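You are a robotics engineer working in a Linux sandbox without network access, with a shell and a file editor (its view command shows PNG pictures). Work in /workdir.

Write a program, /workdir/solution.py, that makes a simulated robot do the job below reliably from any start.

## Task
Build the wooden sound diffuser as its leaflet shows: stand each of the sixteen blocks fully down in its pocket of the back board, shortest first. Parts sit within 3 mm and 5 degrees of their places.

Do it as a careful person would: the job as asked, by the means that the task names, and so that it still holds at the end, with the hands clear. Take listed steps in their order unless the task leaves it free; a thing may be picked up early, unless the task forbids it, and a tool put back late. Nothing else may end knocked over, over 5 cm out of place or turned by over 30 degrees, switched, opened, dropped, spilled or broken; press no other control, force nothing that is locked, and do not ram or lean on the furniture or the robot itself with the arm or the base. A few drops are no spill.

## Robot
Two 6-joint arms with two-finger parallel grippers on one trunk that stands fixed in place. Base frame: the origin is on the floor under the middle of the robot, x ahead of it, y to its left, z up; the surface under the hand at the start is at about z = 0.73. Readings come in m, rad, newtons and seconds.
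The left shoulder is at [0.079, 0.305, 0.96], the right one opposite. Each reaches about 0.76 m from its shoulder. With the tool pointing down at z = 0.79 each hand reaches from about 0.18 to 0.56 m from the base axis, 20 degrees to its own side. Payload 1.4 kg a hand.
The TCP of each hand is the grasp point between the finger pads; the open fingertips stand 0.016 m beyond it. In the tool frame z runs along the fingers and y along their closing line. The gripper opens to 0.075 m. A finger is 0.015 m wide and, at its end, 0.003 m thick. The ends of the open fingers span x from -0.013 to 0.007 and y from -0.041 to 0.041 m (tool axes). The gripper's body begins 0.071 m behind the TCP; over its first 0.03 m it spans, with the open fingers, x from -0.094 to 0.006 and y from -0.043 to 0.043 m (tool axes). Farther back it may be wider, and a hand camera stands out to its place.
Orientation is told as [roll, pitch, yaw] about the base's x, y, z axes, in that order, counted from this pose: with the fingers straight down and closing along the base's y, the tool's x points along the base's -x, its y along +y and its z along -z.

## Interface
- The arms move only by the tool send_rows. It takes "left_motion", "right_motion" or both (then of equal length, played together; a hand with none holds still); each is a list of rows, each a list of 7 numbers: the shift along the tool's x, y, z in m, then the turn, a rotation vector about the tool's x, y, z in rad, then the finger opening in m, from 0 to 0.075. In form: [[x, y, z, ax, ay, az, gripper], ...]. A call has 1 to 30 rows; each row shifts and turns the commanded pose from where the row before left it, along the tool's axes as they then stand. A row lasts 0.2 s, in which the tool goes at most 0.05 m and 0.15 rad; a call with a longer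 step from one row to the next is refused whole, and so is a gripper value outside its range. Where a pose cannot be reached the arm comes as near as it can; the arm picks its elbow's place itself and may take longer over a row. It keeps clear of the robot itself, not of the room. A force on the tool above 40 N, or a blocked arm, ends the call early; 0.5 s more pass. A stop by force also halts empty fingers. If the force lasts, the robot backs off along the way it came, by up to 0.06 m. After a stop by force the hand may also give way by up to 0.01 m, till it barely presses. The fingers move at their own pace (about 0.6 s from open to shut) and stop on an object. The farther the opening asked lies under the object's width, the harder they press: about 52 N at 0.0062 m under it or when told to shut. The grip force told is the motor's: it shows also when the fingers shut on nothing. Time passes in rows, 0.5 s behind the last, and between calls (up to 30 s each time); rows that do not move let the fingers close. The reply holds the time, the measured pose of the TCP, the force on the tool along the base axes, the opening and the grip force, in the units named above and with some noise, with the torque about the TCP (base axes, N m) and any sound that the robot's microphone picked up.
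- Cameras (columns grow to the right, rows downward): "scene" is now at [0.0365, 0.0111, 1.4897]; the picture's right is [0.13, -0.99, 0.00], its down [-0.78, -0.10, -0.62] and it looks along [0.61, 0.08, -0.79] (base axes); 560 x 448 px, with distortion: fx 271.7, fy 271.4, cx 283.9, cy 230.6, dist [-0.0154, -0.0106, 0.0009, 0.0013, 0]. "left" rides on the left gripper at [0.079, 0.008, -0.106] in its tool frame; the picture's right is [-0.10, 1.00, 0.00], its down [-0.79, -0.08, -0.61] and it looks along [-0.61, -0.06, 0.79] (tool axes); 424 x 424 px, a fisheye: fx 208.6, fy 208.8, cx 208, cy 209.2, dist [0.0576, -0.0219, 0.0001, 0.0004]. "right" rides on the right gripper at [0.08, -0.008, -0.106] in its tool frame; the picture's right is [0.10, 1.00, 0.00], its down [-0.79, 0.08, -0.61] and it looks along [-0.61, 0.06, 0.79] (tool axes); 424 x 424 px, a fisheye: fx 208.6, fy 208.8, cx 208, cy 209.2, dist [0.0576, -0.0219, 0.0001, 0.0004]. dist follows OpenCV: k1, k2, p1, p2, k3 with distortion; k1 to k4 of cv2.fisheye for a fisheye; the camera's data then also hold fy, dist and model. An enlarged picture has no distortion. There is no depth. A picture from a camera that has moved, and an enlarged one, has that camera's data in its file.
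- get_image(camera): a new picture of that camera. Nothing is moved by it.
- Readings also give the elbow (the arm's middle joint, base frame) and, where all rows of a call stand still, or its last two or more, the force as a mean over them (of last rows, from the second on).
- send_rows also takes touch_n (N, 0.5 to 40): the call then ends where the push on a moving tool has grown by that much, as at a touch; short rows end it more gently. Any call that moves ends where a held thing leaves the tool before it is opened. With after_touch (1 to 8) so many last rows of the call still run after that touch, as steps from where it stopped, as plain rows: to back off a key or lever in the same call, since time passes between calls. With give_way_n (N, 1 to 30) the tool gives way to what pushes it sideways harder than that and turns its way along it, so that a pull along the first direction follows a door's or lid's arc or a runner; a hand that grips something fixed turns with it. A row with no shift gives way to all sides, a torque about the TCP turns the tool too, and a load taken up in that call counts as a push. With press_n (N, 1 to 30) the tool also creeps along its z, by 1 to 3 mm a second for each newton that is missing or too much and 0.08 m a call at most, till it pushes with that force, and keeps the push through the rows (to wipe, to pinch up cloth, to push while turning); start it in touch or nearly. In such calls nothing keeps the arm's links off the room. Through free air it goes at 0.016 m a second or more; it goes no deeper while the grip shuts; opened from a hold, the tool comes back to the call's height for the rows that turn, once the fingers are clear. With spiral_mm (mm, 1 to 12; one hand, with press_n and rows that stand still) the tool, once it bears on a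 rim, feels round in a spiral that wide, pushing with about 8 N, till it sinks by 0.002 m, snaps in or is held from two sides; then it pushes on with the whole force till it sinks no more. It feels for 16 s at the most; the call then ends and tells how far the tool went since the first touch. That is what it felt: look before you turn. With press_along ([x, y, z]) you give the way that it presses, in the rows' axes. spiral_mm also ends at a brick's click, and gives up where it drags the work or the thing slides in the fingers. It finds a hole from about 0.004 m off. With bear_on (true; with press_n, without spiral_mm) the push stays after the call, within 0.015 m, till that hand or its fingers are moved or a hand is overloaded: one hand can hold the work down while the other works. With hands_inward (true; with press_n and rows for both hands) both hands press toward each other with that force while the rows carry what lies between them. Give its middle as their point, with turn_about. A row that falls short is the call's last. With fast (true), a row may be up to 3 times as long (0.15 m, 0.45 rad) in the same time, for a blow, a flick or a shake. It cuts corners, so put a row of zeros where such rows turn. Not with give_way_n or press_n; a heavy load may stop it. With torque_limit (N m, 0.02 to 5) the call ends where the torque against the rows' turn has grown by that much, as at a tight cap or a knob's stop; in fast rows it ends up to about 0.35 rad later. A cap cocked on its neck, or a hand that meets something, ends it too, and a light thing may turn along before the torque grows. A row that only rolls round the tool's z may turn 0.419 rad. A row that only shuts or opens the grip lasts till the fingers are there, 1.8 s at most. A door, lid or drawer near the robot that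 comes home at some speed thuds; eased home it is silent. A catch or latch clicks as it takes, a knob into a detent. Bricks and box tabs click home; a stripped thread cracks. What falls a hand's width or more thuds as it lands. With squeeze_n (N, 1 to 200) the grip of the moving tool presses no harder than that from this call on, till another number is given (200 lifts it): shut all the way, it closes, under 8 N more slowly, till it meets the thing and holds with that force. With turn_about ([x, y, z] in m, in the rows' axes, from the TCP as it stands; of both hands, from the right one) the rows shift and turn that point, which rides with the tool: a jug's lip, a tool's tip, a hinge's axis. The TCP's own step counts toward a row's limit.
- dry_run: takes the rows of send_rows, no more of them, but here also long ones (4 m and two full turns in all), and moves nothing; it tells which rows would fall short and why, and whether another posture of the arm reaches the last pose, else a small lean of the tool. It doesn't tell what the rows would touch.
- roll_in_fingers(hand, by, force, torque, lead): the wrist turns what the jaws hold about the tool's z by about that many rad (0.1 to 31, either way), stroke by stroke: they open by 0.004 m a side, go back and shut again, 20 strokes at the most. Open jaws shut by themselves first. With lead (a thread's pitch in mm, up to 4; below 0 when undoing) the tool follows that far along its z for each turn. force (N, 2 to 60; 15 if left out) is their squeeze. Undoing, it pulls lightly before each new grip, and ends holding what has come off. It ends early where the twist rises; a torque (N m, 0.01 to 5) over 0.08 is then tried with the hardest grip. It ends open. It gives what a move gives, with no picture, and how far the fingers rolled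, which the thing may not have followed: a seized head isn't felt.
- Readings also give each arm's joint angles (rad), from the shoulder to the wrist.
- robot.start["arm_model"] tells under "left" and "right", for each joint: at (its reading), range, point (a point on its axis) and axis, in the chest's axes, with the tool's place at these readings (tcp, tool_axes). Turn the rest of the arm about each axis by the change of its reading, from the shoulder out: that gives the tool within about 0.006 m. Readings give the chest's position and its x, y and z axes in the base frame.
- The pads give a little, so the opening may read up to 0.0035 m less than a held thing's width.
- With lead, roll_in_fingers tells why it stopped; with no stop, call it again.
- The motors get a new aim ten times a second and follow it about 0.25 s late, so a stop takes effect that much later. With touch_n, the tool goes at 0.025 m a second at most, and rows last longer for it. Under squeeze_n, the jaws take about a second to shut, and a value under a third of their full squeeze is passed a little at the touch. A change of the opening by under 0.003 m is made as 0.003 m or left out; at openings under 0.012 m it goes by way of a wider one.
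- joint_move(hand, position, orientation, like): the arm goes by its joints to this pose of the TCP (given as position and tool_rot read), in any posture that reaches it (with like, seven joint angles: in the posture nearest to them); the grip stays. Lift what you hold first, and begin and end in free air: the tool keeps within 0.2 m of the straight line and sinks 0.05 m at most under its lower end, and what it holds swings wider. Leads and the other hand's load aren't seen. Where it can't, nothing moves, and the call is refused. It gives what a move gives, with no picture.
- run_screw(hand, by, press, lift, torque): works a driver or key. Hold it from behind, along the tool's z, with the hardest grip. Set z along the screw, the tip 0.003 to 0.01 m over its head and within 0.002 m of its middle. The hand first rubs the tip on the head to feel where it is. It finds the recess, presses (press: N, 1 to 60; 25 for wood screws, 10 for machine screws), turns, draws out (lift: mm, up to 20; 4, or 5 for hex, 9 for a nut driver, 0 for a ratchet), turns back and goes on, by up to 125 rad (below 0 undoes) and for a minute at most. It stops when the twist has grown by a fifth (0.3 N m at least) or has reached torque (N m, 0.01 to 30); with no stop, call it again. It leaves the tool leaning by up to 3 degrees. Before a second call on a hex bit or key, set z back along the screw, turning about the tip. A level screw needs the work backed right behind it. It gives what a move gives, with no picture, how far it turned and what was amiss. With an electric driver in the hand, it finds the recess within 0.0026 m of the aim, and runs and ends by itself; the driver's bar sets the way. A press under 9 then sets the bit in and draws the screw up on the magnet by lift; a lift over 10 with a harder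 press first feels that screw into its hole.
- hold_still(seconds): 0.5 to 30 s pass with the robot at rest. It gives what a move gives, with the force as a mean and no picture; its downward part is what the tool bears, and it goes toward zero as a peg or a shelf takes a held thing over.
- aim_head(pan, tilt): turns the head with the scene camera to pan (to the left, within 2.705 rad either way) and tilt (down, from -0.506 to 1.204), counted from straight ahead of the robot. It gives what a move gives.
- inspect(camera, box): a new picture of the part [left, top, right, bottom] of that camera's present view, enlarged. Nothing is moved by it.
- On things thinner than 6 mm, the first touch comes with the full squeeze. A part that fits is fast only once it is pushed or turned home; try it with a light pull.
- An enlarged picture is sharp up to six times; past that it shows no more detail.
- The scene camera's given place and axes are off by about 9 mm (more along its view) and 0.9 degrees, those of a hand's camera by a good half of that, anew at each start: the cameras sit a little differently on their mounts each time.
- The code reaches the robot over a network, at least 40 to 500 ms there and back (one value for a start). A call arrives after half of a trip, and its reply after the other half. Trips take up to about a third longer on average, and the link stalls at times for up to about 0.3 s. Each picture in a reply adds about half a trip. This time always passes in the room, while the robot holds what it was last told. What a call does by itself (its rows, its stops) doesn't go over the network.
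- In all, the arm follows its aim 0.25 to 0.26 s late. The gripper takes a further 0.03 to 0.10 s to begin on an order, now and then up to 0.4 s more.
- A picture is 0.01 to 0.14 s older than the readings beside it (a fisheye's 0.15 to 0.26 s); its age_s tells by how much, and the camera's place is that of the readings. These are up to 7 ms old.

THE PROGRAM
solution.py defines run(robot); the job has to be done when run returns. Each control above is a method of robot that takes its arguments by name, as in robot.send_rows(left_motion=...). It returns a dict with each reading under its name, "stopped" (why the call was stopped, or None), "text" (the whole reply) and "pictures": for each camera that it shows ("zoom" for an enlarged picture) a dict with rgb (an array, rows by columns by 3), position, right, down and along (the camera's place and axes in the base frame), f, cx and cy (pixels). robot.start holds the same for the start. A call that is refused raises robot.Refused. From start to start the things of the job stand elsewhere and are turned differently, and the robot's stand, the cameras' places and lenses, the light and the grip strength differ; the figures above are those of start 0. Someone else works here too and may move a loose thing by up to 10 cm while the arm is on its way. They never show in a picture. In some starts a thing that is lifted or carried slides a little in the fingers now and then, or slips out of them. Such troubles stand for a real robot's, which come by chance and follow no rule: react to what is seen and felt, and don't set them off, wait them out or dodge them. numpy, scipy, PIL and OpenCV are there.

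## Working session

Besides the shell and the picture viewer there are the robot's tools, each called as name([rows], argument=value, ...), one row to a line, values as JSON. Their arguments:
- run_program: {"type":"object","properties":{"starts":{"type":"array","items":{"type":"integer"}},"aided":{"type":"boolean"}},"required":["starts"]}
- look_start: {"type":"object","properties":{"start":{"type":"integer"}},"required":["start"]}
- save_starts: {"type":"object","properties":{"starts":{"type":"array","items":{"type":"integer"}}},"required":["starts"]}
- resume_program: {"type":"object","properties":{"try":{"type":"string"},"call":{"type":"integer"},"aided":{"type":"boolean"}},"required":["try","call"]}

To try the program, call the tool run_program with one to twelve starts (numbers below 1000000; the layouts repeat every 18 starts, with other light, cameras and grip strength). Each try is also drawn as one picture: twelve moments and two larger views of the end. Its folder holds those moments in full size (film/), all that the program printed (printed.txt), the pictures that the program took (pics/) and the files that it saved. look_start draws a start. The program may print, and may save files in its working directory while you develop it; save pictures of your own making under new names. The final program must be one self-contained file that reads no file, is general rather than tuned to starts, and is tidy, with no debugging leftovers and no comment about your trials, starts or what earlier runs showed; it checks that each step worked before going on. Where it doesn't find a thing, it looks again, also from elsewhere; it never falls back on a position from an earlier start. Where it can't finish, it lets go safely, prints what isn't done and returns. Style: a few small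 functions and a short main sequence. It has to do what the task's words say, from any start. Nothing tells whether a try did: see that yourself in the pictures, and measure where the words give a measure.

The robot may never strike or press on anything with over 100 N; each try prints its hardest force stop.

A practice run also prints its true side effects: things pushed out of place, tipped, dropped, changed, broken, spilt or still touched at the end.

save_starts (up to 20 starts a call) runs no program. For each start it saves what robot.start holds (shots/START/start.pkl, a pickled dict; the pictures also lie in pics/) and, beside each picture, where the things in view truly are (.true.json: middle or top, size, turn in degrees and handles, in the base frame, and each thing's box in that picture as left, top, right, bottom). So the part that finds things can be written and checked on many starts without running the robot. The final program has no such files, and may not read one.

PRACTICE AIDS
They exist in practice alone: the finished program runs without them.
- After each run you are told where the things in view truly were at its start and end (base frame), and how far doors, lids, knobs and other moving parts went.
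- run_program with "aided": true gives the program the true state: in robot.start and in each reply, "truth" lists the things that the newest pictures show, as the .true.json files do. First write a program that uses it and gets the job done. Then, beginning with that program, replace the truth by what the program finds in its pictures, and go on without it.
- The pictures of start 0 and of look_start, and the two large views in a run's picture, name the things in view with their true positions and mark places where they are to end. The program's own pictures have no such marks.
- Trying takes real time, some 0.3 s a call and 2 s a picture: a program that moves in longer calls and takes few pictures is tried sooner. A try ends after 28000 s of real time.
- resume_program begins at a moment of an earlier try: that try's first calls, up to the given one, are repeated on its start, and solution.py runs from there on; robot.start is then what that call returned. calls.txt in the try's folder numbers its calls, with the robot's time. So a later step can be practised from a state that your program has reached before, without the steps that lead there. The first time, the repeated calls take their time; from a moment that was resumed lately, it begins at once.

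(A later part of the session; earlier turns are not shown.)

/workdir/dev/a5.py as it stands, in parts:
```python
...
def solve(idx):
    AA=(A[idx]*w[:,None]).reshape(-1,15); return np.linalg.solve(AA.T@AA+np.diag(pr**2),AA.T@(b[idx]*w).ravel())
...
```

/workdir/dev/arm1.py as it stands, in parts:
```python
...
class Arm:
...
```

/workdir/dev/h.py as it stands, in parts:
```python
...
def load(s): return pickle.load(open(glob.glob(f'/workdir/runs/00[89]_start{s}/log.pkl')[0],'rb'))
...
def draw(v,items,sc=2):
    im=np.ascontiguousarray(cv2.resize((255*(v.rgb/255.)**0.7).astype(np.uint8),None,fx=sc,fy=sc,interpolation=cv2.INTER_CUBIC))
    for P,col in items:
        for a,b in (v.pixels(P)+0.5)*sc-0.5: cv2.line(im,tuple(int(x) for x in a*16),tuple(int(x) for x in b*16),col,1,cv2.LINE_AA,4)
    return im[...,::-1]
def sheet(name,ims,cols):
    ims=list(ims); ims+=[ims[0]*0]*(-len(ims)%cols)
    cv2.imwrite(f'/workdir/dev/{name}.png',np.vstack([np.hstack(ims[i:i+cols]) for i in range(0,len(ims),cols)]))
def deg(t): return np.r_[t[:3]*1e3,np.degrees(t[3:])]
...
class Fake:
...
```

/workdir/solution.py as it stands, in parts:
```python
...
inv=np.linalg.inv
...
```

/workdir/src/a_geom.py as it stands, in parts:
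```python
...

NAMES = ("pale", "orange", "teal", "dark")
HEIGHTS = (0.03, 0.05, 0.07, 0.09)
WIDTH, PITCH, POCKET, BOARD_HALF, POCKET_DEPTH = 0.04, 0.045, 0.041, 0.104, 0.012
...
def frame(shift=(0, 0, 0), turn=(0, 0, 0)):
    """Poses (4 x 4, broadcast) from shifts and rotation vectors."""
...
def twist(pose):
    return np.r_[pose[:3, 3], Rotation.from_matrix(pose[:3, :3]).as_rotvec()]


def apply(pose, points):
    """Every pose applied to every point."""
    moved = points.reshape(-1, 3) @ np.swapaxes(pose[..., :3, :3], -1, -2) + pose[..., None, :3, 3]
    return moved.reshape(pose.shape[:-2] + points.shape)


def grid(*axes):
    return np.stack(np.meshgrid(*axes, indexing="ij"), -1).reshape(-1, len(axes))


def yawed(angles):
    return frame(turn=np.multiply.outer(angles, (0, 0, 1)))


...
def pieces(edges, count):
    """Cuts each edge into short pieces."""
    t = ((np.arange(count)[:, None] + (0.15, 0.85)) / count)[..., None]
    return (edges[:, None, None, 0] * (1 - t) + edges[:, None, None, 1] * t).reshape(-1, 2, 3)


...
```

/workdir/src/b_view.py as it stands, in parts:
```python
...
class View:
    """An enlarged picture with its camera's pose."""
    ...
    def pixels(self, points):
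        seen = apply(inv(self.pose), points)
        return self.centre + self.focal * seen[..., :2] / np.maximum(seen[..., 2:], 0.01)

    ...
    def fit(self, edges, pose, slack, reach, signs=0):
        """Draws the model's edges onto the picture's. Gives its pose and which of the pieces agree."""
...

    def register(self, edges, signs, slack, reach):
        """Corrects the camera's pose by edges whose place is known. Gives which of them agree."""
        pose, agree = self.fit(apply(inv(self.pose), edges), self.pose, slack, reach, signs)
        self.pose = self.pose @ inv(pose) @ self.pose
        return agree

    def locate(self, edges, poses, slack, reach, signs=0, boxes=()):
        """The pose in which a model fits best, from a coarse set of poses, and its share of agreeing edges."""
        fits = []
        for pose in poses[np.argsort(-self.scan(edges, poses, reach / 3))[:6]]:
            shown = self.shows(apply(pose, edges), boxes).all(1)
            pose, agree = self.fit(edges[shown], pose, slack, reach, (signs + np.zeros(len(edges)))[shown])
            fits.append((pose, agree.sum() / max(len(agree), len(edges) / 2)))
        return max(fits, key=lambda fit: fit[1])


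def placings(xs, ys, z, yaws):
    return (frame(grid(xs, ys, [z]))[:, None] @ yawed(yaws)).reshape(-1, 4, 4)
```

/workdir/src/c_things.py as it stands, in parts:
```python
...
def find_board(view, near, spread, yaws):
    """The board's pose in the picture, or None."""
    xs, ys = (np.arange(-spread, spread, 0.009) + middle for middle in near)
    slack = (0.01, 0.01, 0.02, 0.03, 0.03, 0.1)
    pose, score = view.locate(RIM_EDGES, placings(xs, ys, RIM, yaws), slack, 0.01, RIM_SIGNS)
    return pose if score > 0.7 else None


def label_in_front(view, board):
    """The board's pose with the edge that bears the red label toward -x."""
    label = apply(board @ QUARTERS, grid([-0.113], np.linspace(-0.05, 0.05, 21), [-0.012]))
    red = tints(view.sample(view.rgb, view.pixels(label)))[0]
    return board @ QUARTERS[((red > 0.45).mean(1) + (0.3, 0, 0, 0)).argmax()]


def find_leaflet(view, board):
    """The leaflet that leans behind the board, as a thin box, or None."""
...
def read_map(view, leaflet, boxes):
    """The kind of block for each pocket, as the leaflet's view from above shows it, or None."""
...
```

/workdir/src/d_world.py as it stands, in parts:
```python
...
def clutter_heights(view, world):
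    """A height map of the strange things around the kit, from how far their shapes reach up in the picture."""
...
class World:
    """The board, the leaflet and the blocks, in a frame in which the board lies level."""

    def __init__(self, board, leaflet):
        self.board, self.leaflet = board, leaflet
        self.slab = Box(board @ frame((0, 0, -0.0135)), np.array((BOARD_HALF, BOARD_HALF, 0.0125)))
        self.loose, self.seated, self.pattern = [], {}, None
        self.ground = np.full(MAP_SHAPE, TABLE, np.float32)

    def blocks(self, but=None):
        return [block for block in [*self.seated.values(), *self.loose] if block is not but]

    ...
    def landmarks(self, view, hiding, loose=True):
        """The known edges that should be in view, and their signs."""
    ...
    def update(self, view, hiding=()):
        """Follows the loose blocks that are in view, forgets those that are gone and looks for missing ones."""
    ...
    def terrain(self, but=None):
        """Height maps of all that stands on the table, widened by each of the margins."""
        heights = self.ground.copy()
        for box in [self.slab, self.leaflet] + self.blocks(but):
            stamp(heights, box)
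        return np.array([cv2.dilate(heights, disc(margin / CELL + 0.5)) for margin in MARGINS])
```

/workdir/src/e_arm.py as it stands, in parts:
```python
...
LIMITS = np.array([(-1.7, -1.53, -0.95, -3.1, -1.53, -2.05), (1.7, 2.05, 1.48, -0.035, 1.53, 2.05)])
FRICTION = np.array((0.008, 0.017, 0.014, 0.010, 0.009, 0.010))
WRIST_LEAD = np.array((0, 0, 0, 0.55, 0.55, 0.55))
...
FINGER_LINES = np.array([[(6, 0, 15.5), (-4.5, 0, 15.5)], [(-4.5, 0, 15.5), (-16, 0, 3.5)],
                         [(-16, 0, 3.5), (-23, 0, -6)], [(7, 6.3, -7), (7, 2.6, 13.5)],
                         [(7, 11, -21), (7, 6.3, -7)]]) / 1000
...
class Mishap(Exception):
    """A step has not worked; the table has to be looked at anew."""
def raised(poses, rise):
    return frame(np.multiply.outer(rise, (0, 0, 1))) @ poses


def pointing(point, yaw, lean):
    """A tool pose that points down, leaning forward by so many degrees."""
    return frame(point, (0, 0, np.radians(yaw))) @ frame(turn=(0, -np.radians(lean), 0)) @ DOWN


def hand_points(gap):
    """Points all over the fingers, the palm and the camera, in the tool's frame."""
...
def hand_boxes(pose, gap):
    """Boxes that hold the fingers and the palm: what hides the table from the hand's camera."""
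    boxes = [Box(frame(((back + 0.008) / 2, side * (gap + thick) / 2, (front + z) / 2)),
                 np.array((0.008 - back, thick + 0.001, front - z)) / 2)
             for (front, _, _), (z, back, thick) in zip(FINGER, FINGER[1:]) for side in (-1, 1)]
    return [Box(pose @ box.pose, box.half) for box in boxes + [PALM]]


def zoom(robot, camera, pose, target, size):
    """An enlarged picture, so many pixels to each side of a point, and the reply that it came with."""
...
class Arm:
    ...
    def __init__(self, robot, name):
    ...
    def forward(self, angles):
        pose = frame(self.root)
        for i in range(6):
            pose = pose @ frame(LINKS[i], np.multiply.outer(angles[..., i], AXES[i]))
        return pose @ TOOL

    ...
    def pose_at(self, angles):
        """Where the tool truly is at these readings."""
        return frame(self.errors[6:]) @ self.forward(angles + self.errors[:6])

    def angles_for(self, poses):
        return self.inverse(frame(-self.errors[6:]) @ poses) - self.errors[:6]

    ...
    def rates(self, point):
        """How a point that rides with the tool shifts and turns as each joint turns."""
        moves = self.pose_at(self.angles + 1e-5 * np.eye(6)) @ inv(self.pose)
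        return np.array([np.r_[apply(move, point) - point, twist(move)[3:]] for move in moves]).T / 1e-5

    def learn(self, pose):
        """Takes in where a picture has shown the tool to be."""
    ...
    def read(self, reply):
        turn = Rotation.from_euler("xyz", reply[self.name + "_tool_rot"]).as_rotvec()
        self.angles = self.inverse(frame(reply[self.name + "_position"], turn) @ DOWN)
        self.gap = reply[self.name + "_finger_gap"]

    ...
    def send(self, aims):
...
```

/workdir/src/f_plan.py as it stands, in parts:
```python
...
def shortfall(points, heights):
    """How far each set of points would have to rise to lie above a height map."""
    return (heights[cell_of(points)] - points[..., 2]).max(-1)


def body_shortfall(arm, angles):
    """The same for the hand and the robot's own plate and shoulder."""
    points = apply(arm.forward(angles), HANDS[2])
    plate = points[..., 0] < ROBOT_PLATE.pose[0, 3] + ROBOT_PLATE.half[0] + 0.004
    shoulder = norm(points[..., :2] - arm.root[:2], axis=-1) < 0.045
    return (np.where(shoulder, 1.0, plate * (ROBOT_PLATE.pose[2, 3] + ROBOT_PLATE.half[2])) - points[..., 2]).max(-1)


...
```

```bash
cd /workdir && cat src/e_arm.py src/f_plan.py; cat dev/h.py
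```

```text
# ---------------------------------------------------------------- the arms

LINKS = np.array([(0, 0, 0), (0.02, 0, 0), (0, 0, 0.264), (0.245, 0, 0.06), (0, 0, -0.074), (0, 0, 0)])
AXES = np.eye(3)[[2, 1, 1, 1, 0, 2]]
TOOL = frame((-0.044, 0, -0.1663)) @ DOWN
LIMITS = np.array([(-1.7, -1.53, -0.95, -3.1, -1.53, -2.05), (1.7, 2.05, 1.48, -0.035, 1.53, 2.05)])
FRICTION = np.array((0.008, 0.017, 0.014, 0.010, 0.009, 0.010))
WRIST_LEAD = np.array((0, 0, 0, 0.55, 0.55, 0.55))
FINGER = np.array([(0.016, -0.009, 0.003), (0.002, -0.018, 0.005), (-0.016, -0.033, 0.010),
                   (-0.030, -0.053, 0.018), (-0.045, -0.080, 0.032), (-0.070, -0.097, 0.036)])  # z, back, thickness
FINGER_LINES = np.array([[(6, 0, 15.5), (-4.5, 0, 15.5)], [(-4.5, 0, 15.5), (-16, 0, 3.5)],
                         [(-16, 0, 3.5), (-23, 0, -6)], [(7, 6.3, -7), (7, 2.6, 13.5)],
                         [(7, 11, -21), (7, 6.3, -7)]]) / 1000
PALM = Box(frame((-0.044, 0, -0.085)), np.array((0.052, 0.045, 0.025)))


class Mishap(Exception):
    """A step has not worked; the table has to be looked at anew."""


def raised(poses, rise):
    return frame(np.multiply.outer(rise, (0, 0, 1))) @ poses


def pointing(point, yaw, lean):
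    """A tool pose that points down, leaning forward by so many degrees."""
    return frame(point, (0, 0, np.radians(yaw))) @ frame(turn=(0, -np.radians(lean), 0)) @ DOWN


def hand_points(gap):
    """Points all over the fingers, the palm and the camera, in the tool's frame."""
    z = np.r_[np.arange(0.016, -0.03, -0.005), np.arange(-0.034, -0.071, -0.009)]
    back, thick = (np.interp(-z, -FINGER[:, 0], FINGER[:, i]) for i in (1, 2))
    fingers = [np.c_[0.0075 + share * (back - 0.0075), side * (gap / 2 + face * thick), z]
               for side, face, share in grid((-1, 1), (0, 1), np.linspace(0, 1, 5))]
    palm = apply(PALM.pose, grid(np.linspace(-1, 1, 6), np.linspace(-1, 1, 5), (-1, 1)) * PALM.half)
    camera = grid(np.linspace(0.072, 0.106, 3), np.linspace(-0.024, 0.024, 4), (-0.109, -0.141))
    stalk = grid((0.02, 0.037, 0.055), (-0.015, 0.015), [-0.12])
    return np.concatenate([*fingers, palm, camera, stalk])


def hand_boxes(pose, gap):
    """Boxes that hold the fingers and the palm: what hides the table from the hand's camera."""
    boxes = [Box(frame(((back + 0.008) / 2, side * (gap + thick) / 2, (front + z) / 2)),
                 np.array((0.008 - back, thick + 0.001, front - z)) / 2)
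             for (front, _, _), (z, back, thick) in zip(FINGER, FINGER[1:]) for side in (-1, 1)]
    return [Box(pose @ box.pose, box.half) for box in boxes + [PALM]]


def zoom(robot, camera, pose, target, size):
    """An enlarged picture, so many pixels to each side of a point, and the reply that it came with."""
    lens = robot.start["pictures"][camera]
    x, y, z = apply(inv(pose), np.array(target))
    spread = 1 / z if camera == "scene" else np.arctan2(np.hypot(x, y), z) / np.hypot(x, y)
    full = np.array(lens["rgb"].shape[1::-1])
    half = size * full / full[0]
    middle = np.clip((lens["cx"], lens["cy"]) + lens["f"] * spread * np.array((x, y)), half, full - half)
    reply = robot.inspect(camera=camera, box=[int(edge) for edge in np.r_[middle - half, middle + half]])
    return View(reply["pictures"]["zoom"]), reply


class Arm:
    """One arm. Its joints' offsets are learnt from pictures and their friction from readings."""

    def __init__(self, robot, name):
        self.robot, self.name, self.side = robot, name, 1 if name == "left" else -1
        self.root = np.array((0.06, 0.3 * self.side, 0.96))
        self.home = pointing((0.27, 0.45, 1.0), 20, 0) if name == "left" else pointing((0.25, -0.52, 1.0), -30, 0)
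        self.errors, self.doubt = np.zeros(9), np.diag(np.r_[[0.025] * 6, [0.015] * 3] ** 2)
        self.lag = np.array((-FRICTION, FRICTION))
        self.read(robot.start)
        self.aim, self.opening, self.held = self.forward(self.angles), self.gap, None
        self.mount = inv(self.aim) @ View(robot.start["pictures"][name]).pose

    def forward(self, angles):
        pose = frame(self.root)
        for i in range(6):
            pose = pose @ frame(LINKS[i], np.multiply.outer(angles[..., i], AXES[i]))
        return pose @ TOOL

    def inverse(self, poses):
        wrist = poses @ inv(TOOL)
        x, y, z = np.moveaxis(wrist[..., :3, 3] - self.root, -1, 0)
        swing = np.arctan2(y, x)
        turn = yawed(-swing) @ wrist
        pitch = np.arctan2(turn[..., 0, 2], turn[..., 2, 2])
        out, up = np.hypot(x, y) - 0.02 + 0.074 * np.sin(pitch), z + 0.074 * np.cos(pitch)
        upper, fore = norm(LINKS[2]), norm(LINKS[3])
        bend = np.arccos(np.clip((out ** 2 + up ** 2 - upper ** 2 - fore ** 2) / (2 * upper * fore), -1, 1))
        shoulder = np.arctan2(out, up) - np.arctan2(fore * np.sin(bend), upper + fore * np.cos(bend))
        elbow = bend - np.arctan2(LINKS[3, 0], LINKS[3, 2])
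        return np.stack([swing, shoulder, elbow, pitch - shoulder - elbow,
                         -np.arcsin(turn[..., 1, 2].clip(-1, 1)), np.arctan2(turn[..., 1, 0], turn[..., 1, 1])], -1)

    def pose_at(self, angles):
        """Where the tool truly is at these readings."""
        return frame(self.errors[6:]) @ self.forward(angles + self.errors[:6])

    def angles_for(self, poses):
        return self.inverse(frame(-self.errors[6:]) @ poses) - self.errors[:6]

    @property
    def pose(self):
        return self.pose_at(self.angles)

    def rates(self, point):
        """How a point that rides with the tool shifts and turns as each joint turns."""
        moves = self.pose_at(self.angles + 1e-5 * np.eye(6)) @ inv(self.pose)
        return np.array([np.r_[apply(move, point) - point, twist(move)[3:]] for move in moves]).T / 1e-5

    def learn(self, pose):
        """Takes in where a picture has shown the tool to be."""
        self.doubt += np.diag(np.r_[[0.004] * 6, [0.0005] * 3] ** 2)
        for _ in range(2):
            rates = np.c_[self.rates(self.pose[:3, 3]), np.eye(6, 3)]
            miss = np.r_[(pose - self.pose)[:3, 3], twist(pose @ inv(self.pose))[3:]]
            noise = np.diag(np.repeat((1e-4, 5e-4), 3) ** 2)
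            gain = self.doubt @ rates.T @ inv(rates @ self.doubt @ rates.T + noise)
            self.errors += gain @ miss
        self.doubt -= gain @ rates @ self.doubt

    def read(self, reply):
        turn = Rotation.from_euler("xyz", reply[self.name + "_tool_rot"]).as_rotvec()
        self.angles = self.inverse(frame(reply[self.name + "_position"], turn) @ DOWN)
        self.gap = reply[self.name + "_finger_gap"]

    def rows(self, aims, start):
        """Rows that take the commanded pose through these joint angles."""
        rows = []
        for goal in self.forward(np.array(aims)):
            step = twist(inv(start) @ goal)
            for left in range(int(max(norm(step[:3]) / 0.049, norm(step[3:]) / 0.148)) + 1, 0, -1):
                step = twist(inv(start) @ goal) / left
                start = start @ frame(step[:3], step[3:])
                rows.append([*map(float, step), float(self.opening)])
        return rows

    def send(self, aims):
        rows = self.rows(aims, self.aim)
        self.aim = self.forward(aims[-1])
        for first in range(0, len(rows), 30):
            reply = self.robot.send_rows(**{self.name + "_motion": rows[first:first + 30]})
            self.read(reply)
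            if reply["stopped"] or "short" in reply["text"]: dbg("SEND", reply["text"][:400])  #DBG
            if reply["stopped"]:
                self.reset()
                raise Mishap(reply["stopped"])

    def reset(self):
        """Makes the commanded pose known again after a call that ended early."""
        pose = self.forward(self.angles)
        turn = Rotation.from_matrix((pose @ DOWN)[:3, :3]).as_euler("xyz")
        self.read(self.robot.joint_move(hand=self.name, position=pose[:3, 3].tolist(), orientation=turn.tolist()))
        self.aim = pose

    def follow(self, corners, speed, rest=2):
        """Goes through joint angles, leading each joint by what its friction holds it back."""
        corners = np.array([self.angles, *corners])
        poses = self.forward(corners)
        steps = np.array([twist(step) for step in inv(poses[:-1]) @ poses[1:]])
        way = np.r_[0, np.cumsum(np.maximum(norm(steps[:, :3], axis=1), 0.3 * norm(steps[:, 3:], axis=1)) + 1e-9)]
        marks = np.linspace(0, way[-1], int(way[-1] / (0.2 * speed)) + 2)
        path = np.array([np.interp(marks, way, joint) for joint in corners.T]).T
        moves = np.diff(path, axis=0)
        senses = (np.r_[moves[:1], moves] > 0).astype(int)
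        aims = path + self.lag[senses, range(6)] + WRIST_LEAD * np.r_[moves, np.zeros((1, 6))]
        self.send([*aims] + [aims[-1]] * rest)
        dbg("follow", self.name, len(aims), "err mm", (self.pose - self.pose_at(path[-1]))[:3, 3] * 1e3, "mrad", (self.angles - path[-1]) * 1e3, "lag", (aims[-1] - self.angles) * 1e3)  #DBG
        if rest:
            self.lag[senses[-1], range(6)] += np.clip(path[-1] - self.angles, -0.005, 0.005) * 0.4

    def hold(self):
        """Aims that lie in the middle of what friction holds still."""
        return self.angles + self.lag.mean(0)

    def grip(self, opening):
        self.opening = opening
        self.send([self.hold()] * 5)


# ---------------------------------------------------------------- planning

Move = namedtuple("Move", "cost arm block grasp goal pocket")
TURNS = frame(turn=Rotation.create_group("O").as_rotvec())
SAME_STANCE = TURNS[abs(TURNS[:, 2, 2]) > 0.9]
LEANS = np.radians([-35, -25, -15, -5, 3, 10, 15, 20, 25, 30, 35, 40, 45, 50, 55])
HANDS = [hand_points(WIDTH + 2 * margin) for margin in MARGINS]


def grasps(block):
    """Tool poses at which the fingers hold a block by its top, in its own frame, and a cost for each."""
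    poses, costs = [], []
    for turn in TURNS[np.argsort(-(block.pose @ TURNS)[:, 2, 2])[:4]]:
        half = abs(turn[:3, :3].T) @ block.half
        for lean, depth in grid(LEANS, (0.014, 0.024) if abs(2 * half[1] - WIDTH) < 0.001 else ()):
            pad = half[2] - depth + 0.008 * (np.cos(lean) + abs(np.sin(lean)))
            poses.append(turn @ frame((0, 0, pad), (0, -lean, 0)) @ DOWN @ frame((0, 0, -0.008)))
            costs.append(3 * (lean - 0.2) ** 2 + 0.004 / depth)
    return np.array(poses), np.array(costs)


def spare(angles):
    """How far the joints are from their limits."""
    return np.minimum(angles - LIMITS[0], LIMITS[1] - angles).min(-1)


def shortfall(points, heights):
    """How far each set of points would have to rise to lie above a height map."""
    return (heights[cell_of(points)] - points[..., 2]).max(-1)


def body_shortfall(arm, angles):
    """The same for the hand and the robot's own plate and shoulder."""
    points = apply(arm.forward(angles), HANDS[2])
    plate = points[..., 0] < ROBOT_PLATE.pose[0, 3] + ROBOT_PLATE.half[0] + 0.004
    shoulder = norm(points[..., :2] - arm.root[:2], axis=-1) < 0.045
    return (np.where(shoulder, 1.0, plate * (ROBOT_PLATE.pose[2, 3] + ROBOT_PLATE.half[2])) - points[..., 2]).max(-1)


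def room(poses, terrain):
    """The widest margin that the hand keeps from everything, with its fingers opened by as much."""
    margins, free = np.zeros(len(poses)), np.arange(len(poses))
    for margin, hand, heights in zip(MARGINS, HANDS, terrain):
        free = free[shortfall(apply(poses[free], hand), heights) < -0.002 - margin / 8]
        margins[free] = margin
    return margins


def effort(arm, poses, terrain):
    """A cost for coming down to each pose; endless where the arm can't."""
    angles = arm.angles_for(poses)
    slack = np.minimum(spare(angles), spare(arm.angles_for(raised(poses, 0.07))))
    costs = np.full(len(poses), np.inf)
    able = np.nonzero((slack > 0.04) & (poses[:, 2, 2] < -0.5))[0]
    if len(able):
        margins = room(poses[able], terrain) * (body_shortfall(arm, angles[able]) < 0)
        costs[able] = np.where(margins > 0, (0.008 / (margins + 1e-9)) ** 2 + 0.03 / slack[able], np.inf)
    return costs


def moves(arms, block, goals, terrain, pockets=None):
    """For each goal the easiest way to bring the block there with one grip."""
    best = [Move(np.inf, None, block, None, goal, None) for goal in goals]
    holds, base = grasps(block)
    for arm in arms:
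        taking = base + effort(arm, block.pose @ holds, terrain)
        able = np.argsort(taking)[:min(np.isfinite(taking).sum(), 40)]
        for i, goal in enumerate(goals if len(able) else ()):
            ends = goal @ SAME_STANCE
            costs = effort(arm, (ends[:, None] @ holds[able]).reshape(-1, 4, 4), terrain).reshape(8, -1) + taking[able]
            end, hold = np.unravel_index(costs.argmin(), costs.shape)
            if costs.min() < best[i].cost:
                best[i] = Move(costs.min(), arm, block, holds[able[hold]], ends[end], pockets[i] if pockets else None)
    return best
import sys,glob,pickle,time,numpy as np,cv2
np.set_printoptions(precision=3,suppress=True,linewidth=200)
exec(''.join(open(f).read() for f in sorted(glob.glob('/workdir/src/[a-y]_*.py'))))
def load(s): return pickle.load(open(glob.glob(f'/workdir/runs/00[89]_start{s}/log.pkl')[0],'rb'))
def truth(s):
    import json
    T=json.load(open(f'/workdir/shots/{s}/pics/000_scene.true.json'))['things']+[t for l in load(s) for t in (l[3] or [])]
    out={}
    for t in T: out[tuple(t['centre'])]=(NAMES.index(t['name'].split()[0]),frame(t['centre'],(0,0,np.radians(t['yaw']))))
    return list(out.values())
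def draw(v,items,sc=2):
    im=np.ascontiguousarray(cv2.resize((255*(v.rgb/255.)**0.7).astype(np.uint8),None,fx=sc,fy=sc,interpolation=cv2.INTER_CUBIC))
    for P,col in items:
        for a,b in (v.pixels(P)+0.5)*sc-0.5: cv2.line(im,tuple(int(x) for x in a*16),tuple(int(x) for x in b*16),col,1,cv2.LINE_AA,4)
    return im[...,::-1]
def sheet(name,ims,cols):
    ims=list(ims); ims+=[ims[0]*0]*(-len(ims)%cols)
    cv2.imwrite(f'/workdir/dev/{name}.png',np.vstack([np.hstack(ims[i:i+cols]) for i in range(0,len(ims),cols)]))
def deg(t): return np.r_[t[:3]*1e3,np.degrees(t[3:])]
def dbg(*a): pass
class Fake:
    def __init__(s,n): s.start=pickle.load(open(f'/workdir/shots/{n}/start.pkl','rb'))
def true_world(s):
    TC=pickle.load(open('/workdir/dev/truecam.pkl','rb')); g,leaf=pickle.load(open('/workdir/dev/grounds.pkl','rb'))[s]
    W=World(TC[s][1],Box(*leaf)); W.ground=g; W.loose=[make_block(k,M) for k,M in truth(s)]; W.pattern=['POTD'.index(c) for c in 'DOTPPTDOTPODODPT']
    return W,[Arm(Fake(s),n) for n in ('left','right')]
def lean_of(P): return np.degrees(np.arcsin(np.clip(-P[2,0],-1,1)))
```

```bash
cd /workdir && cat solution.py; cat dev/b9.py dev/c1.py; ls runs/006_start0 runs/006_start0/pics | head -60; cat start0/pics/000_scene.json | head -c 1500
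```

```text
import numpy as np, cv2, itertools, pickle
from scipy.spatial.transform import Rotation as Rot
np.set_printoptions(precision=1,suppress=True,linewidth=200)
inv=np.linalg.inv
def frame(p=(0,0,0),rv=(0,0,0)):
    M=np.eye(4); M[:3,:3]=Rot.from_rotvec(rv).as_matrix(); M[:3,3]=p; return M
def twist(v): return frame(v[:3],v[3:])
def untwist(M): return np.r_[M[:3,3],Rot.from_matrix(M[:3,:3]).as_rotvec()]
def apply(M,P): return P@M[:3,:3].T+M[:3,3]
DOWN=frame(rv=(0,np.pi,0))
LINKS=np.array([(0,0,0),(0.02,0,0),(0,0,0.264),(0.245,0,0.06),(0,0,-0.074),(0,0,0)])
AXES=np.eye(3)[[2,1,1,1,0,2]]
TOOL=frame((-0.044,0,-0.1663))@DOWN
def ori(p,yaw,lean): return frame(p,(0,0,np.radians(yaw)))@frame(rv=(0,-np.radians(lean),0))@DOWN
class Arm:
    def __init__(s,robot,name):
        s.robot,s.name=robot,name; s.root=np.array([0.06,0.3 if name=='left' else -0.3,0.96]); s.gap=0.075
        s.read(robot.start); s.cmd=s.fk(s.q); s.lag=np.array([[-1],[1]])*np.array([.008,.015,.014,.010,.009,.011]); s.log=[]
    def fk(s,q,jac=False):
        M=frame(s.root); A=[]
        for l,a,x in zip(LINKS,AXES,q):
            M=M@frame(l,a*x); A.append((M[:3,:3]@a,M[:3,3]))
        M=M@TOOL
        return np.array([[*np.cross(a,M[:3,3]-p),*a] for a,p in A]).T if jac else M
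    def ik(s,M):
        W=M@inv(TOOL); x,y,z=W[:3,3]-s.root; q0=np.arctan2(y,x)
        pitch,q4,q5=(Rot.from_rotvec([0,0,-q0])*Rot.from_matrix(W[:3,:3])).as_euler('YXZ')
        r,h=np.hypot(x,y)-0.02+0.074*np.sin(pitch),z+0.074*np.cos(pitch); a,b=0.264,np.hypot(.245,.06)
        e=np.arccos(np.clip((r*r+h*h-a*a-b*b)/(2*a*b),-1,1))
        q1=np.arctan2(r,h)-np.arctan2(b*np.sin(e),a+b*np.cos(e)); q2=e-np.arctan2(.245,.06)
        return np.array([q0,q1,q2,pitch-q1-q2,q4,q5])
    def read(s,r):
        s.r=r; M=frame(r[s.name+'_position'],Rot.from_euler('xyz',r[s.name+'_tool_rot']).as_rotvec())@DOWN
        s.q=s.ik(M); s.pose=M
    def send(s,qs,**k):
        rows=[]
        for q in qs:
            M=s.fk(q); rows.append([*map(float,untwist(inv(s.cmd)@M)),s.gap]); s.cmd=M
        for i in range(0,len(rows),30): s.read(s.robot.send_rows(**{s.name+'_motion':rows[i:i+30]},**k))
        s.log.append((s.ik(s.cmd),s.q,s.r[s.name+'_force'],s.r[s.name+'_torque']))
        if s.r['stopped']: print('STOP',s.r['stopped'])
    def go(s,M,speed=1.0,rest=3):
        q0,q1=s.q,s.ik(M); d=untwist(inv(s.fk(q0))@M)
        n=int(np.ceil(max(np.linalg.norm(d[:3])/0.03,np.linalg.norm(d[3:])/0.1)/speed+1e-9))
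        way=(q1>q0).astype(int); lag=s.lag[way,range(6)]
        s.send([q0+lag]*(n>1)+[q0+(q1-q0)*(i+1)/n+lag for i in range(n)]+[q1+lag]*rest)
        new=q1+lag-s.q
        s.lag[way,range(6)]=np.clip(new,lag-0.004,lag+0.004)
        e=np.r_[(s.pose-M)[:3,3]*1e3,np.degrees(Rot.from_matrix(s.pose[:3,:3]@M[:3,:3].T).as_rotvec())]

def proj(p,X):
    d=np.array(X)-p['position']; return np.stack([p['cx']+p['f']*(d@p['right'])/(d@p['along']), p['cy']+p['f']*(d@p['down'])/(d@p['along'])],-1)
def run(robot):
    R=Arm(robot,'right'); L=Arm(robot,'left'); log=[]
    L.go(ori([.27,.45,1.0],20,0),rest=0); R.go(ori([.25,-.52,1.0],-30,0),rest=0)
    robot.aim_head(pan=0.0,tilt=1.0)
    r=robot.get_image(camera='scene'); p=r['pictures']['scene']; log.append(('scene',None,p,r.get('truth')))
    for X,w in [([.45,-.06,.78],150),([.43,.08,.77],105),([.43,-.2,.77],105),([.7,-.03,.85],90)]:
        u,v=proj(p,X); r=robot.inspect(camera='scene',box=[int(u-w),int(v-w*.8),int(u+w),int(v+w*.8)]); log.append(('zoom',None,r['pictures']['zoom'],r.get('truth')))
    for A,s,park in ((L,1,ori([.27,.45,1.0],20,0)),(R,-1,ori([.25,-.52,1.0],-30,0))):
        for M in (ori([.48,s*.2-.04,.92],0,20),ori([.42,-.04,.92],-s*40,15),ori([.3,s*.2-.04,.94],-s*70,0)):
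            A.go(M,rest=3); r=robot.inspect(camera=A.name,box=[90,60,330,300]); log.append((A.name,A.pose,r['pictures']['zoom'],r.get('truth')))
        A.go(park,rest=0)
    pickle.dump(log,open('log.pkl','wb'))
from h import *
TC=pickle.load(open('truecam.pkl','rb')); ims=[]; Ws={}
for s in (map(int,sys.argv[1:]) if sys.argv[1:] else range(18)):
    L=load(s); T=truth(s); B=TC[s][1]; t0=time.time()
    views=[View(L[i][2]) for i in (1,2,3,4)]
    for v in views: v.pose=TC[s][0]@v.pose
    W=World(B,find_leaflet(views[3],B))
    for v in (views[1],views[2],views[0]): W.update(v)
    errs=[];bad=[]
    for b in W.loose:
        d=min((norm(M[:2,3]-b.pose[:2,3]),abs((np.degrees(twist(inv(M)@b.pose)[5])+45)%90-45)) for k,M in T if k==b.kind)
        (errs if d[0]<.01 else bad).append(d if d[0]<.01 else (b.kind,b.pose[:2,3]))
    t1=time.time(); W.ground=clutter_heights(views[0],W); t2=time.time(); H=W.terrain()
    print(s,len(W.loose),'maxerr',(np.max(errs,0)*[1e3,1]).round(1),bad,[(k,M[:2,3],[np.round(refit(v,make_block(k,M),W.boxes())[1:],2) for v in views[:3]]) for k,M in T if min(norm(M[:2,3]-b.pose[:2,3]) for b in W.loose)>.01],'%.1f %.1f %.1f'%(t1-t0,t2-t1,time.time()-t2))
    im=np.clip((H[0]-TABLE)/.14*255,0,255).astype(np.uint8); im=cv2.applyColorMap(im,cv2.COLORMAP_TURBO)[::-1,::-1]; ims.append(cv2.resize(im,None,fx=.75,fy=.75,interpolation=cv2.INTER_AREA))
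    Ws[s]=W.ground,tuple(W.leaflet)
sheet('z',ims,5); pickle.dump(Ws,open('grounds.pkl','wb'))
from h import *
for s in range(18):
    W,arms=true_world(s); out=[]; t0=time.time()
    for k in range(4):
        while True:
            bl=[b for b in W.loose if b.kind==k]; pk=[p for p in range(16) if W.pattern[p]==k and p not in W.seated]
            if not bl: break
            M=[moves(arms,b,[W.seat(p,k).pose for p in pk],W.terrain(b),pk) for b in bl]
            C=np.minimum([[m.cost for m in r] for r in M],99)
            m=min((M[i][j] for i,j in zip(*linear_sum_assignment(C))),key=lambda m:m.cost)
            if m.arm is None:
                b=m.block; H,c=grasps(b); e=min((c+effort(a,b.pose@H,W.terrain(b))).min() for a in arms)
                out.append('%s[X%.2f,%.2f pick %.1f]'%('POTD'[k],*b.pose[:2,3],e)); p=pk[0]
            else:
                T=W.terrain(m.block); p=m.pocket
                out.append('%s%s%d:%d/%d'%('POTD'[k],m.arm.name[0],round(lean_of(m.goal@m.grasp)),*(room(np.array([m.block.pose@m.grasp,m.goal@m.grasp]),T)*1e3)))
            W.loose=[b for b in W.loose if b is not m.block]; W.seated[p]=W.seat(p,k)
    print(s,' '.join(out),'%.0fs'%(time.time()-t0))
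runs/006_start0:
calls.txt
film
film.png
log.pkl
pics
printed.txt
solution.py

runs/006_start0/pics:
000_left.json
000_left.png
000_right.json
000_right.png
000_scene.json
000_scene.png
002_zoom.json
002_zoom.png
003_zoom.json
003_zoom.png
007_zoom.json
007_zoom.png
008_zoom.json
008_zoom.png
009_zoom.json
009_zoom.png
011_zoom.json
011_zoom.png
015_zoom.json
015_zoom.png
017_zoom.json
017_zoom.png
021_zoom.json
021_zoom.png
029_zoom.json
029_zoom.png
031_zoom.json
031_zoom.png
035_zoom.json
035_zoom.png
042_zoom.json
042_zoom.png
045_zoom.json
045_zoom.png
048_zoom.json
048_zoom.png
{"position": [0.0365, 0.0111, 1.4897], "right": [0.1326, -0.9912, 0.0], "down": [-0.7789, -0.1042, -0.6185], "along": [0.613, 0.082, -0.7858], "f": 271.7, "cx": 283.9, "cy": 230.6, "fy": 271.4, "dist": [-0.0154, -0.0106, 0.0009, 0.0013, 0], "model": "radial", "age_s": 0.025}
```

View /workdir/start0/pics/000_scene.png

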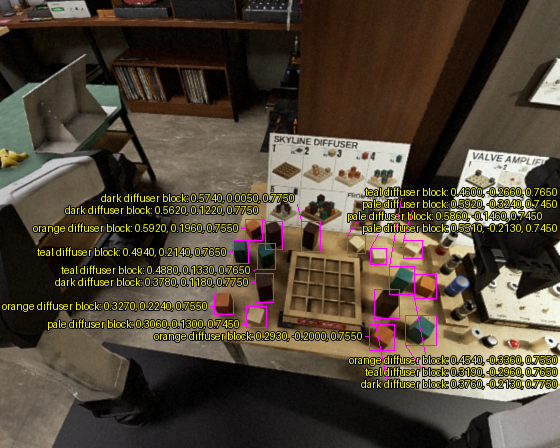

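```bash
cd /workdir && cat > dev/d1.py <<'EOF'
from h import *
TC=pickle.load(open('truecam.pkl','rb')); ims=[]
def finger_edges(gap):
    lines=pieces(FINGER_LINES+(0,gap/2,0),4)
    return np.concatenate([lines,lines*(1,-1,1)])
for s in (map(int,sys.argv[1:]) if sys.argv[1:] else range(18)):
    L=load(s); B=TC[s][1]
    for name,idx in (('left',(5,6,7)),('right',(8,9,10))):
        A=Arm(Fake(s),name); out=[]
        for i in idx:
            v=View(L[i][2]); v.pose=A.mount.copy(); t0=time.time()
            sp=np.arange(-.012,.0121,.002)
            pose,score=v.locate(finger_edges(.075),frame(grid(sp,sp,sp)),np.array([.006]*3+[.005]*3),.003)
            out.append('%s %.2f'%(deg(twist(pose)).round(1),score))
            if i==idx[1]: ims.append(draw(v,[(apply(pose,finger_edges(.075)),(0,255,0))],1)[130:400])
        print(s,name[0],*out,'%.2f'%(time.time()-t0))
sheet('z',ims[:12],4)
EOF
cd dev && python d1.py 0 1 2 3 4 5 6 7
```

```text
0 l [-1.1 -0.2 -1.1  0.2  0.1 -0.1] 1.00 [-1.1 -0.2 -1.3  0.2  0.1 -0.2] 1.00 [-1.1 -0.2 -1.2  0.3  0.2 -0.2] 1.00 0.06
0 r [-5.4 -4.2  3.9  0.3  0.1 -0.4] 1.00 [-5.1 -4.3  3.8  0.6  0.1 -0.4] 1.00 [-5.1 -4.3  3.4  0.5  0.  -0.3] 1.00 0.06
1 l [-5.9 -3.5  1.6 -0.1 -0.   0.2] 1.00 [-6.  -3.6  1.8 -0.   0.2 -0.1] 0.97 [-5.9 -3.5  1.3  0.   0.1  0. ] 1.00 0.06
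1 r [-0.1 -5.2 -1.9  0.2  0.1 -0.4] 1.00 [-0.  -5.4 -1.7  0.5  0.1 -0.2] 0.95 [ 0.3 -5.2 -2.4  0.4  0.  -0.2] 1.00 0.07
2 l [ 6.6  0.9 -5.5  0.2 -0.  -0.1] 1.00 [ 6.6  0.9 -5.6  0.3 -0.  -0.2] 1.00 [ 6.7  0.9 -5.4  0.2  0.  -0.1] 1.00 0.06
2 r [ 1.6 -1.1  4.6 -0.3  0.   0.1] 1.00 [ 1.7 -1.   4.3 -0.2  0.2  0.2] 0.97 [ 1.9 -1.1  4.  -0.2 -0.   0.2] 1.00 0.06
3 l [12.8  0.1 -7.9 -0.4  0.1  0.2] 0.97 [12.8  0.2 -8.2 -0.5  0.   0.4] 1.00 [12.8  0.2 -8.2 -0.3  0.1  0.3] 1.00 0.07
3 r [ 5.5 -1.5  2.  -0.   0.2 -0. ] 1.00 [ 5.7 -1.4  2.2  0.2  0.1  0.1] 1.00 [ 5.7 -1.5  1.9  0.   0.2 -0. ] 1.00 0.06
4 l [ 1.4 -5.2  3.9 -0.2  0.1  0.2] 1.00 [ 1.6 -5.2  3.4 -0.2 -0.   0.2] 0.97 [ 1.7 -5.2  3.6 -0.2 -0.1  0.3] 0.97 0.07
4 r [-0.9 -3.8  3.  -0.4 -0.1  0. ] 1.00 [-0.8 -3.9  2.5  0.3 -0.  -0.1] 1.00 [-0.8 -3.9  2.7  0.   0.2  0. ] 0.93 0.07
5 l [ 0.5  1.3 -9.9 -0.  -0.1  0.1] 1.00 [ 0.5  1.2 -9.4  0.1 -0.1 -0.1] 0.97 [ 0.7  1.4 -9.7  0.2 -0.1 -0. ] 0.97 0.06
5 r [-5.1 -1.2 -9.2 -0.4 -0.1 -0.1] 0.95 [ -4.8  -1.4 -10.7   0.3  -0.1  -0.1] 0.97 [ -4.7  -1.3 -10.7   0.2  -0.   -0.2] 1.00 0.07
6 l [-0.5  1.3  0.4 -0.2  0.1  0.1] 1.00 [-0.4  1.4  0.8 -0.1 -0.   0.1] 0.97 [-0.4  1.4  0.7 -0.1  0.1  0.1] 1.00 0.07
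6 r [ 4.8  4.7 -4.3 -0.5 -0.1  0.1] 1.00 [ 4.7  4.6 -4.4 -0.   0.   0.1] 0.97 [ 5.   4.6 -5.  -0.2 -0.   0.1] 0.97 0.06
7 l [-1.  -1.1  1.6  0.1 -0.1  0. ] 0.97 [-1.  -1.1  1.5  0.1  0.   0. ] 1.00 [-1.  -1.1  1.7  0.2 -0.  -0.1] 1.00 0.07
7 r [-1.8 -0.4 -3.9 -0.  -0.1 -0.2] 1.00 [-1.6 -0.4 -3.7  0.3  0.  -0. ] 1.00 [-1.5 -0.4 -4.3  0.2 -0.1 -0.1] 1.00 0.07
```

```bash
cd /workdir && python - <<'EOF'
import re
p='src/b_view.py'; s=open(p).read()
a=s.index('    def register('); b=s.index('    def locate(')
s=s[:a]+s[b:]
s=s.replace('''        return max(fits, key=lambda fit: fit[1])
''','''        return max(fits, key=lambda fit: fit[1])

    def register(self, edges, signs, centre, spread):
        """Corrects the camera's pose by edges whose place is known. Gives the share of them that agrees."""
        if len(edges) < 12:
            return 0
        shifts = np.linspace(-spread, spread, 2 * int(spread / 0.003) + 1)
        poses = frame(centre + grid(shifts, shifts, (-spread / 2, 0, spread / 2)))
        pose, score = self.locate(edges - centre, poses, np.repeat((0.004, 0.012), 3), min(spread, 0.006), signs)
        self.pose = frame(centre) @ inv(pose) @ self.pose
        return score
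''')
open(p,'w').write(s)

p='src/d_world.py'; s=open(p).read()
s=s.replace('''    def __init__(self, board, leaflet):
        self.board, self.leaflet = board, leaflet
''','''    def __init__(self, board, leaflet, eye=None):
        self.board, self.leaflet, self.eye = board, leaflet, eye
''')
open(p,'w').write(s)

p='src/e_arm.py'; s=open(p).read()
a=s.index('    def follow(')
s=s[:a]+'''    def drive(self, path, rest):
        """Goes through joint angles, a row for each, leading each joint by what its friction holds it back."""
        moves = np.diff([self.angles, *path], axis=0)
        senses = np.sign(moves) * (abs(moves) > 1e-4)
        aims = path + self.bias + self.friction * senses + WRIST_LEAD * np.r_[moves[1:], np.zeros((1, 6))]
        self.send([*aims] + [aims[-1]] * rest)
        dbg("drive", self.name, len(aims), "err mm", (self.pose - self.pose_at(path[-1]))[:3, 3] * 1e3, "mrad", (self.angles - path[-1]) * 1e3, "sense", senses[-1], "lag", (aims[-1] - self.angles) * 1e3)  #DBG
        return senses[-1], path[-1] - self.angles

    def adapt(self, senses, miss, gain):
        miss = np.clip(miss, -0.006, 0.006) * gain * abs(senses)
        self.bias += miss / 2
        self.friction = np.clip(self.friction + senses * miss / 2, FRICTION / 2, FRICTION * 1.7)

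    def follow(self, corners, speed, rest=2):
        """Goes through these joint angles at an even speed."""
        corners = np.array([self.angles, *corners])
        poses = self.forward(corners)
        steps = np.array([twist(step) for step in inv(poses[:-1]) @ poses[1:]])
        way = np.r_[0, np.cumsum(np.maximum(norm(steps[:, :3], axis=1), 0.3 * norm(steps[:, 3:], axis=1)) + 1e-9)]
        marks = np.r_[min(way[-1] / 9, 0.001), np.linspace(0, way[-1], int(way[-1] / (0.2 * speed)) + 2)[1:]]
        senses, miss = self.drive(np.array([np.interp(marks, way, joint) for joint in corners.T]).T, rest)
        self.adapt(senses, miss, 0.4 * (rest > 0))

    def reach(self, poses):
        return np.clip(self.angles_for(poses), LIMITS[0] + 0.02, LIMITS[1] - 0.02)

    def slide(self, pose, speed, rest=2):
        """Goes to a pose along a straight line."""
        start, shares = self.pose, np.linspace(0, 1, 7)[1:, None]
        step = twist(inv(start) @ pose) * shares
        self.follow(self.reach(start @ frame(step[:, :3], step[:, 3:])), speed, rest)

    def trim(self, local, goal, within):
        """Brings a frame that rides with the tool over a goal by the wrist alone, whose joints move finely."""
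        for _ in range(4):
            pose = self.pose @ local
            miss = np.r_[(goal - pose)[:2, 3], twist(goal @ inv(pose))[5]]
            dbg("trim miss", miss * 1e3)  #DBG
            if norm(miss * (1, 1, 0.03)) < within:
                break
            turns = np.linalg.solve(self.rates(pose[:3, 3])[[0, 1, 5], 3:], miss)
            self.adapt(*self.drive([self.angles + np.r_[0, 0, 0, turns.clip(-0.08, 0.08)]], 2), 1.0)

    def grip(self, opening):
        self.opening = opening
        self.drive([self.angles], 4)

    def boxes(self, held=True):
        """The hand and what it holds."""
        load = [Box(self.pose @ self.held.pose, self.held.half)] if self.held and held else []
        return hand_boxes(self.pose, self.gap) + load

    def picture(self, target, size):
        view, reply = zoom(self.robot, self.name, self.pose @ self.mount, target, size)
        self.read(reply)
        view.pose = self.pose @ self.mount
        return view
'''
s=s.replace("        self.lag = np.array((-FRICTION, FRICTION))\n","        self.bias, self.friction = np.zeros(6), FRICTION\n")
s=s.replace('''    return View(reply["pictures"]["zoom"]), reply''','''    keep(camera, reply)  #DBG
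    return View(reply["pictures"]["zoom"]), reply''')
open(p,'w').write(s)
EOF
cat > src/g_look.py <<'EOF'


# ---------------------------------------------------------------- getting about and looking

def travel(arm, world, goal, rise=0.0):
    """Lifts the hand, crosses above everything and stops over the goal, by so much at least."""
    heights, points = world.terrain()[-1], hand_points(arm.opening)
    if arm.held:
        points = np.r_[points, apply(arm.held.pose, np.r_[CORNERS, BLOCK_PIECES[:, 0]] * arm.held.half)]
    lifts, shares = np.arange(0, 0.25, 0.015), np.linspace(0, 1, 25)[:, None]
    ups, downs = arm.reach(raised(arm.pose, lifts)), arm.reach(raised(goal, lifts + rise))
    for up, down in sorted(itertools.product(range(len(lifts)), repeat=2), key=lambda pair: norm(pair)):
        way = ups[up] + shares * (downs[down] - ups[up])
        if shortfall(apply(arm.forward(way[[0, -1]] + arm.errors[:6]), points) + arm.errors[6:], heights).max() < -0.015 \
                and shortfall(apply(arm.pose_at(way), points), heights).max() < -0.015 \
                and body_shortfall(arm, way[1:-1]).max() < -0.01:
            break
    else:
        raise Mishap("there is no free way for the hand")
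    dbg("travel", arm.name, "lifts", lifts[up], lifts[down] + rise)  #DBG
    if up:
        arm.follow(ups[1:up + 1], 0.06, 0)
    arm.follow(way, 0.2)


def park(arms, world):
    for arm in arms:
        if norm((arm.pose - arm.home)[:3, 3]) > 0.08:
            travel(arm, world, arm.home)


def look(arm, world, target, size, spread=0.015):
    """A picture from the hand, set right by what is known to be in it. The arm learns from it where it is."""
    view, before = arm.picture(target, size), arm.pose
    score = view.register(*world.landmarks(view, arm.boxes()), target, spread)
    dbg("look", arm.name, "score %.2f" % score, "fix", deg(twist(inv(before) @ view.pose @ inv(arm.mount))))  #DBG
    show(view, world, arm)  #DBG
    if score < 0.4:
        raise Mishap("the hand's camera does not show what was expected")
    arm.learn(view.pose @ inv(arm.mount))
    return view


def calibrate(arm, world):
    """Finds from a look at the board where the fingers are in the hand's camera and where the hand truly is."""
    middle = world.board[:3, 3]
    for yaw, lean, rise in ((40, 15, 0.17), (25, 20, 0.19), (55, 10, 0.18)):
        travel(arm, world, pointing(middle + (0.02, 0, rise), -yaw * arm.side, lean))
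        view = arm.picture(apply(arm.pose, np.array((0, 0, 0.06))), 125)
        lines, shifts = pieces(FINGER_LINES + (0, arm.gap / 2, 0), 4), np.arange(-0.02, 0.021, 0.002)
        fingers, score = view.locate(np.r_[lines, lines * (1, -1, 1)], arm.pose @ frame(grid(shifts, shifts, shifts)),
                                     np.repeat((0.006, 0.001), 3), 0.003)
        board = find_board(view, middle[:2], 0.06, np.linspace(-0.1, 0.1, 5) + twist(world.board)[5])
        dbg("calibrate", arm.name, score, deg(twist(inv(arm.pose) @ fingers)), board is not None and deg(twist(inv(world.board) @ board)))  #DBG
        if score > 0.7 and board is not None:
            arm.mount = inv(fingers) @ view.pose
            arm.learn(world.board @ inv(board) @ fingers)
            look(arm, world, middle, 125)
            return park([arm], world)
    raise Mishap(f"the {arm.name} hand's camera does not find the board")


def scene(robot, world, offset, size):
    view = zoom(robot, "scene", world.eye, world.board[:3, 3] + offset, size)[0]
    view.pose = world.eye
    return view


def discover(robot, pan, tilt):
    """Finds the board, the leaflet and its pattern, the blocks and what else stands near, with the head's camera."""
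    robot.aim_head(pan=pan, tilt=tilt)
    whole = View(robot.get_image(camera="scene")["pictures"]["scene"])
    view = zoom(robot, "scene", whole.pose, (0.43, -0.03, RIM), 130)[0]
    board = find_board(view, (0.42, -0.02), 0.2, np.radians(np.arange(-44, 45, 4)))
    if board is not None:
        view = zoom(robot, "scene", view.pose, board[:3, 3], 55)[0]
        board = find_board(view, board[:2, 3], 0.01, [twist(board)[5]])
    if board is None:
        raise Mishap("the board is not to be seen")
    board, eye = label_in_front(view, board), view.pose[:3, 3]
    level = frame(eye + (board[:3, 3] - eye) * (RIM - eye[2]) / (board[2, 3] - eye[2])) @ yawed(twist(board)[5])
    dbg("board", deg(twist(board)), deg(twist(level)))  #DBG
    world = World(level, None, level @ inv(board) @ view.pose)
    view = scene(robot, world, (0.3, 0, 0.1), 90)
    world.leaflet = find_leaflet(view, level)
    if world.leaflet is None:
        raise Mishap("the leaflet is not to be seen")
    for offset, size in CLOSE_LOOKS:
        world.update(scene(robot, world, offset, size))
    world.pattern = read_map(view, world.leaflet, world.blocks())
    if world.pattern is None:
        raise Mishap("the leaflet cannot be read")
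    view = scene(robot, world, *WIDE_LOOK)
    world.update(view)
    world.ground = clutter_heights(view, world)
    return world


WIDE_LOOK = ((0.03, -0.04, 0.02), 150)
CLOSE_LOOKS = (((0.03, 0.12, 0.015), 105), ((0.03, -0.17, 0.015), 105))
EOF
cat > dev/dbg.py <<'EOF'
import pickle, time
np.set_printoptions(precision=2, suppress=True, linewidth=220)
_LOG, _N, _T, _LAST = open("dbg.txt", "w"), [0], [0.0], {}


def dbg(*a):
    print("%6.1f" % _T[0], *a, file=_LOG, flush=True)


def deg(t):
    return np.r_[t[:3] * 1e3, np.degrees(t[3:])]


def keep(camera, reply):
    _N[0] += 1
    _T[0] = reply["time"]
    _LAST.update(reply=reply, truth=reply.get("truth"))
    dbg("pic", _N[0], camera)


def show(v, world, arm=None, extra=()):
    im = np.ascontiguousarray((255 * (v.rgb / 255.) ** 0.7).astype(np.uint8))
    items = [(world.landmarks(v, arm.boxes() if arm else [])[0], (0, 255, 0))] + [(e, (255, 0, 255)) for e in extra]
    for P, col in items:
        for a, b in v.pixels(P):
            cv2.line(im, tuple(int(x) for x in a * 16), tuple(int(x) for x in b * 16), col, 1, cv2.LINE_AA, 4)
    cv2.imwrite("v%03d.jpg" % _N[0], im[..., ::-1])


def state(tag, world, arms, **more):
    pickle.dump(dict(world={k: v for k, v in vars(world).items()}, arms=[{k: v for k, v in vars(a).items() if k != "robot"} for a in arms], **more), open("st_%s.pkl" % tag, "wb"))

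EOF
cat > dev/build.py <<'EOF'
import sys,glob
final='final' in sys.argv
extra=[a for a in sys.argv[1:] if a.endswith('.py')]
files=sorted(glob.glob('/workdir/src/[a-y]_*.py'))+(extra or sorted(glob.glob('/workdir/src/z_*.py')))
text=''.join(open(f).read() for f in files)
if final: text=''.join(l for l in text.splitlines(True) if not l.rstrip().endswith('#DBG'))
else: text=text.replace('NAMES = (',open('/workdir/dev/dbg.py').read()+'\nNAMES = (',1)
compile(text,'solution.py','exec'); open('/workdir/solution.py','w').write(text); print(len(text.splitlines()),'lines')
EOF
python - <<'EOF'
import json
print(json.load(open('/workdir/shots/0/pics/000_scene.true.json'))['things'][:2])
import pickle
L=pickle.load(open('/workdir/runs/006_start0/log.pkl','rb'))
print(type(L), len(L))
EOF
tail -n 5 runs/006_start0/calls.txt
```

```text
[{'name': 'pale diffuser block', 'centre': [0.551, -0.213, 0.745], 'size': [0.04, 0.04, 0.03], 'yaw': 97.0, 'tilt': 0, 'foot_top_z': [0.73, 0.76], 'box': [370, 248, 386, 264]}, {'name': 'pale diffuser block', 'centre': [0.586, -0.146, 0.745], 'size': [0.04, 0.04, 0.03], 'yaw': -133.0, 'tilt': 0, 'foot_top_z': [0.73, 0.76], 'box': [347, 235, 365, 253]}]
<class 'list'> 15
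38 62.1 s send_rows
39 62.4 s inspect
40 65.1 s send_rows
41 66.6 s send_rows
42 68.5 s send_rows
```

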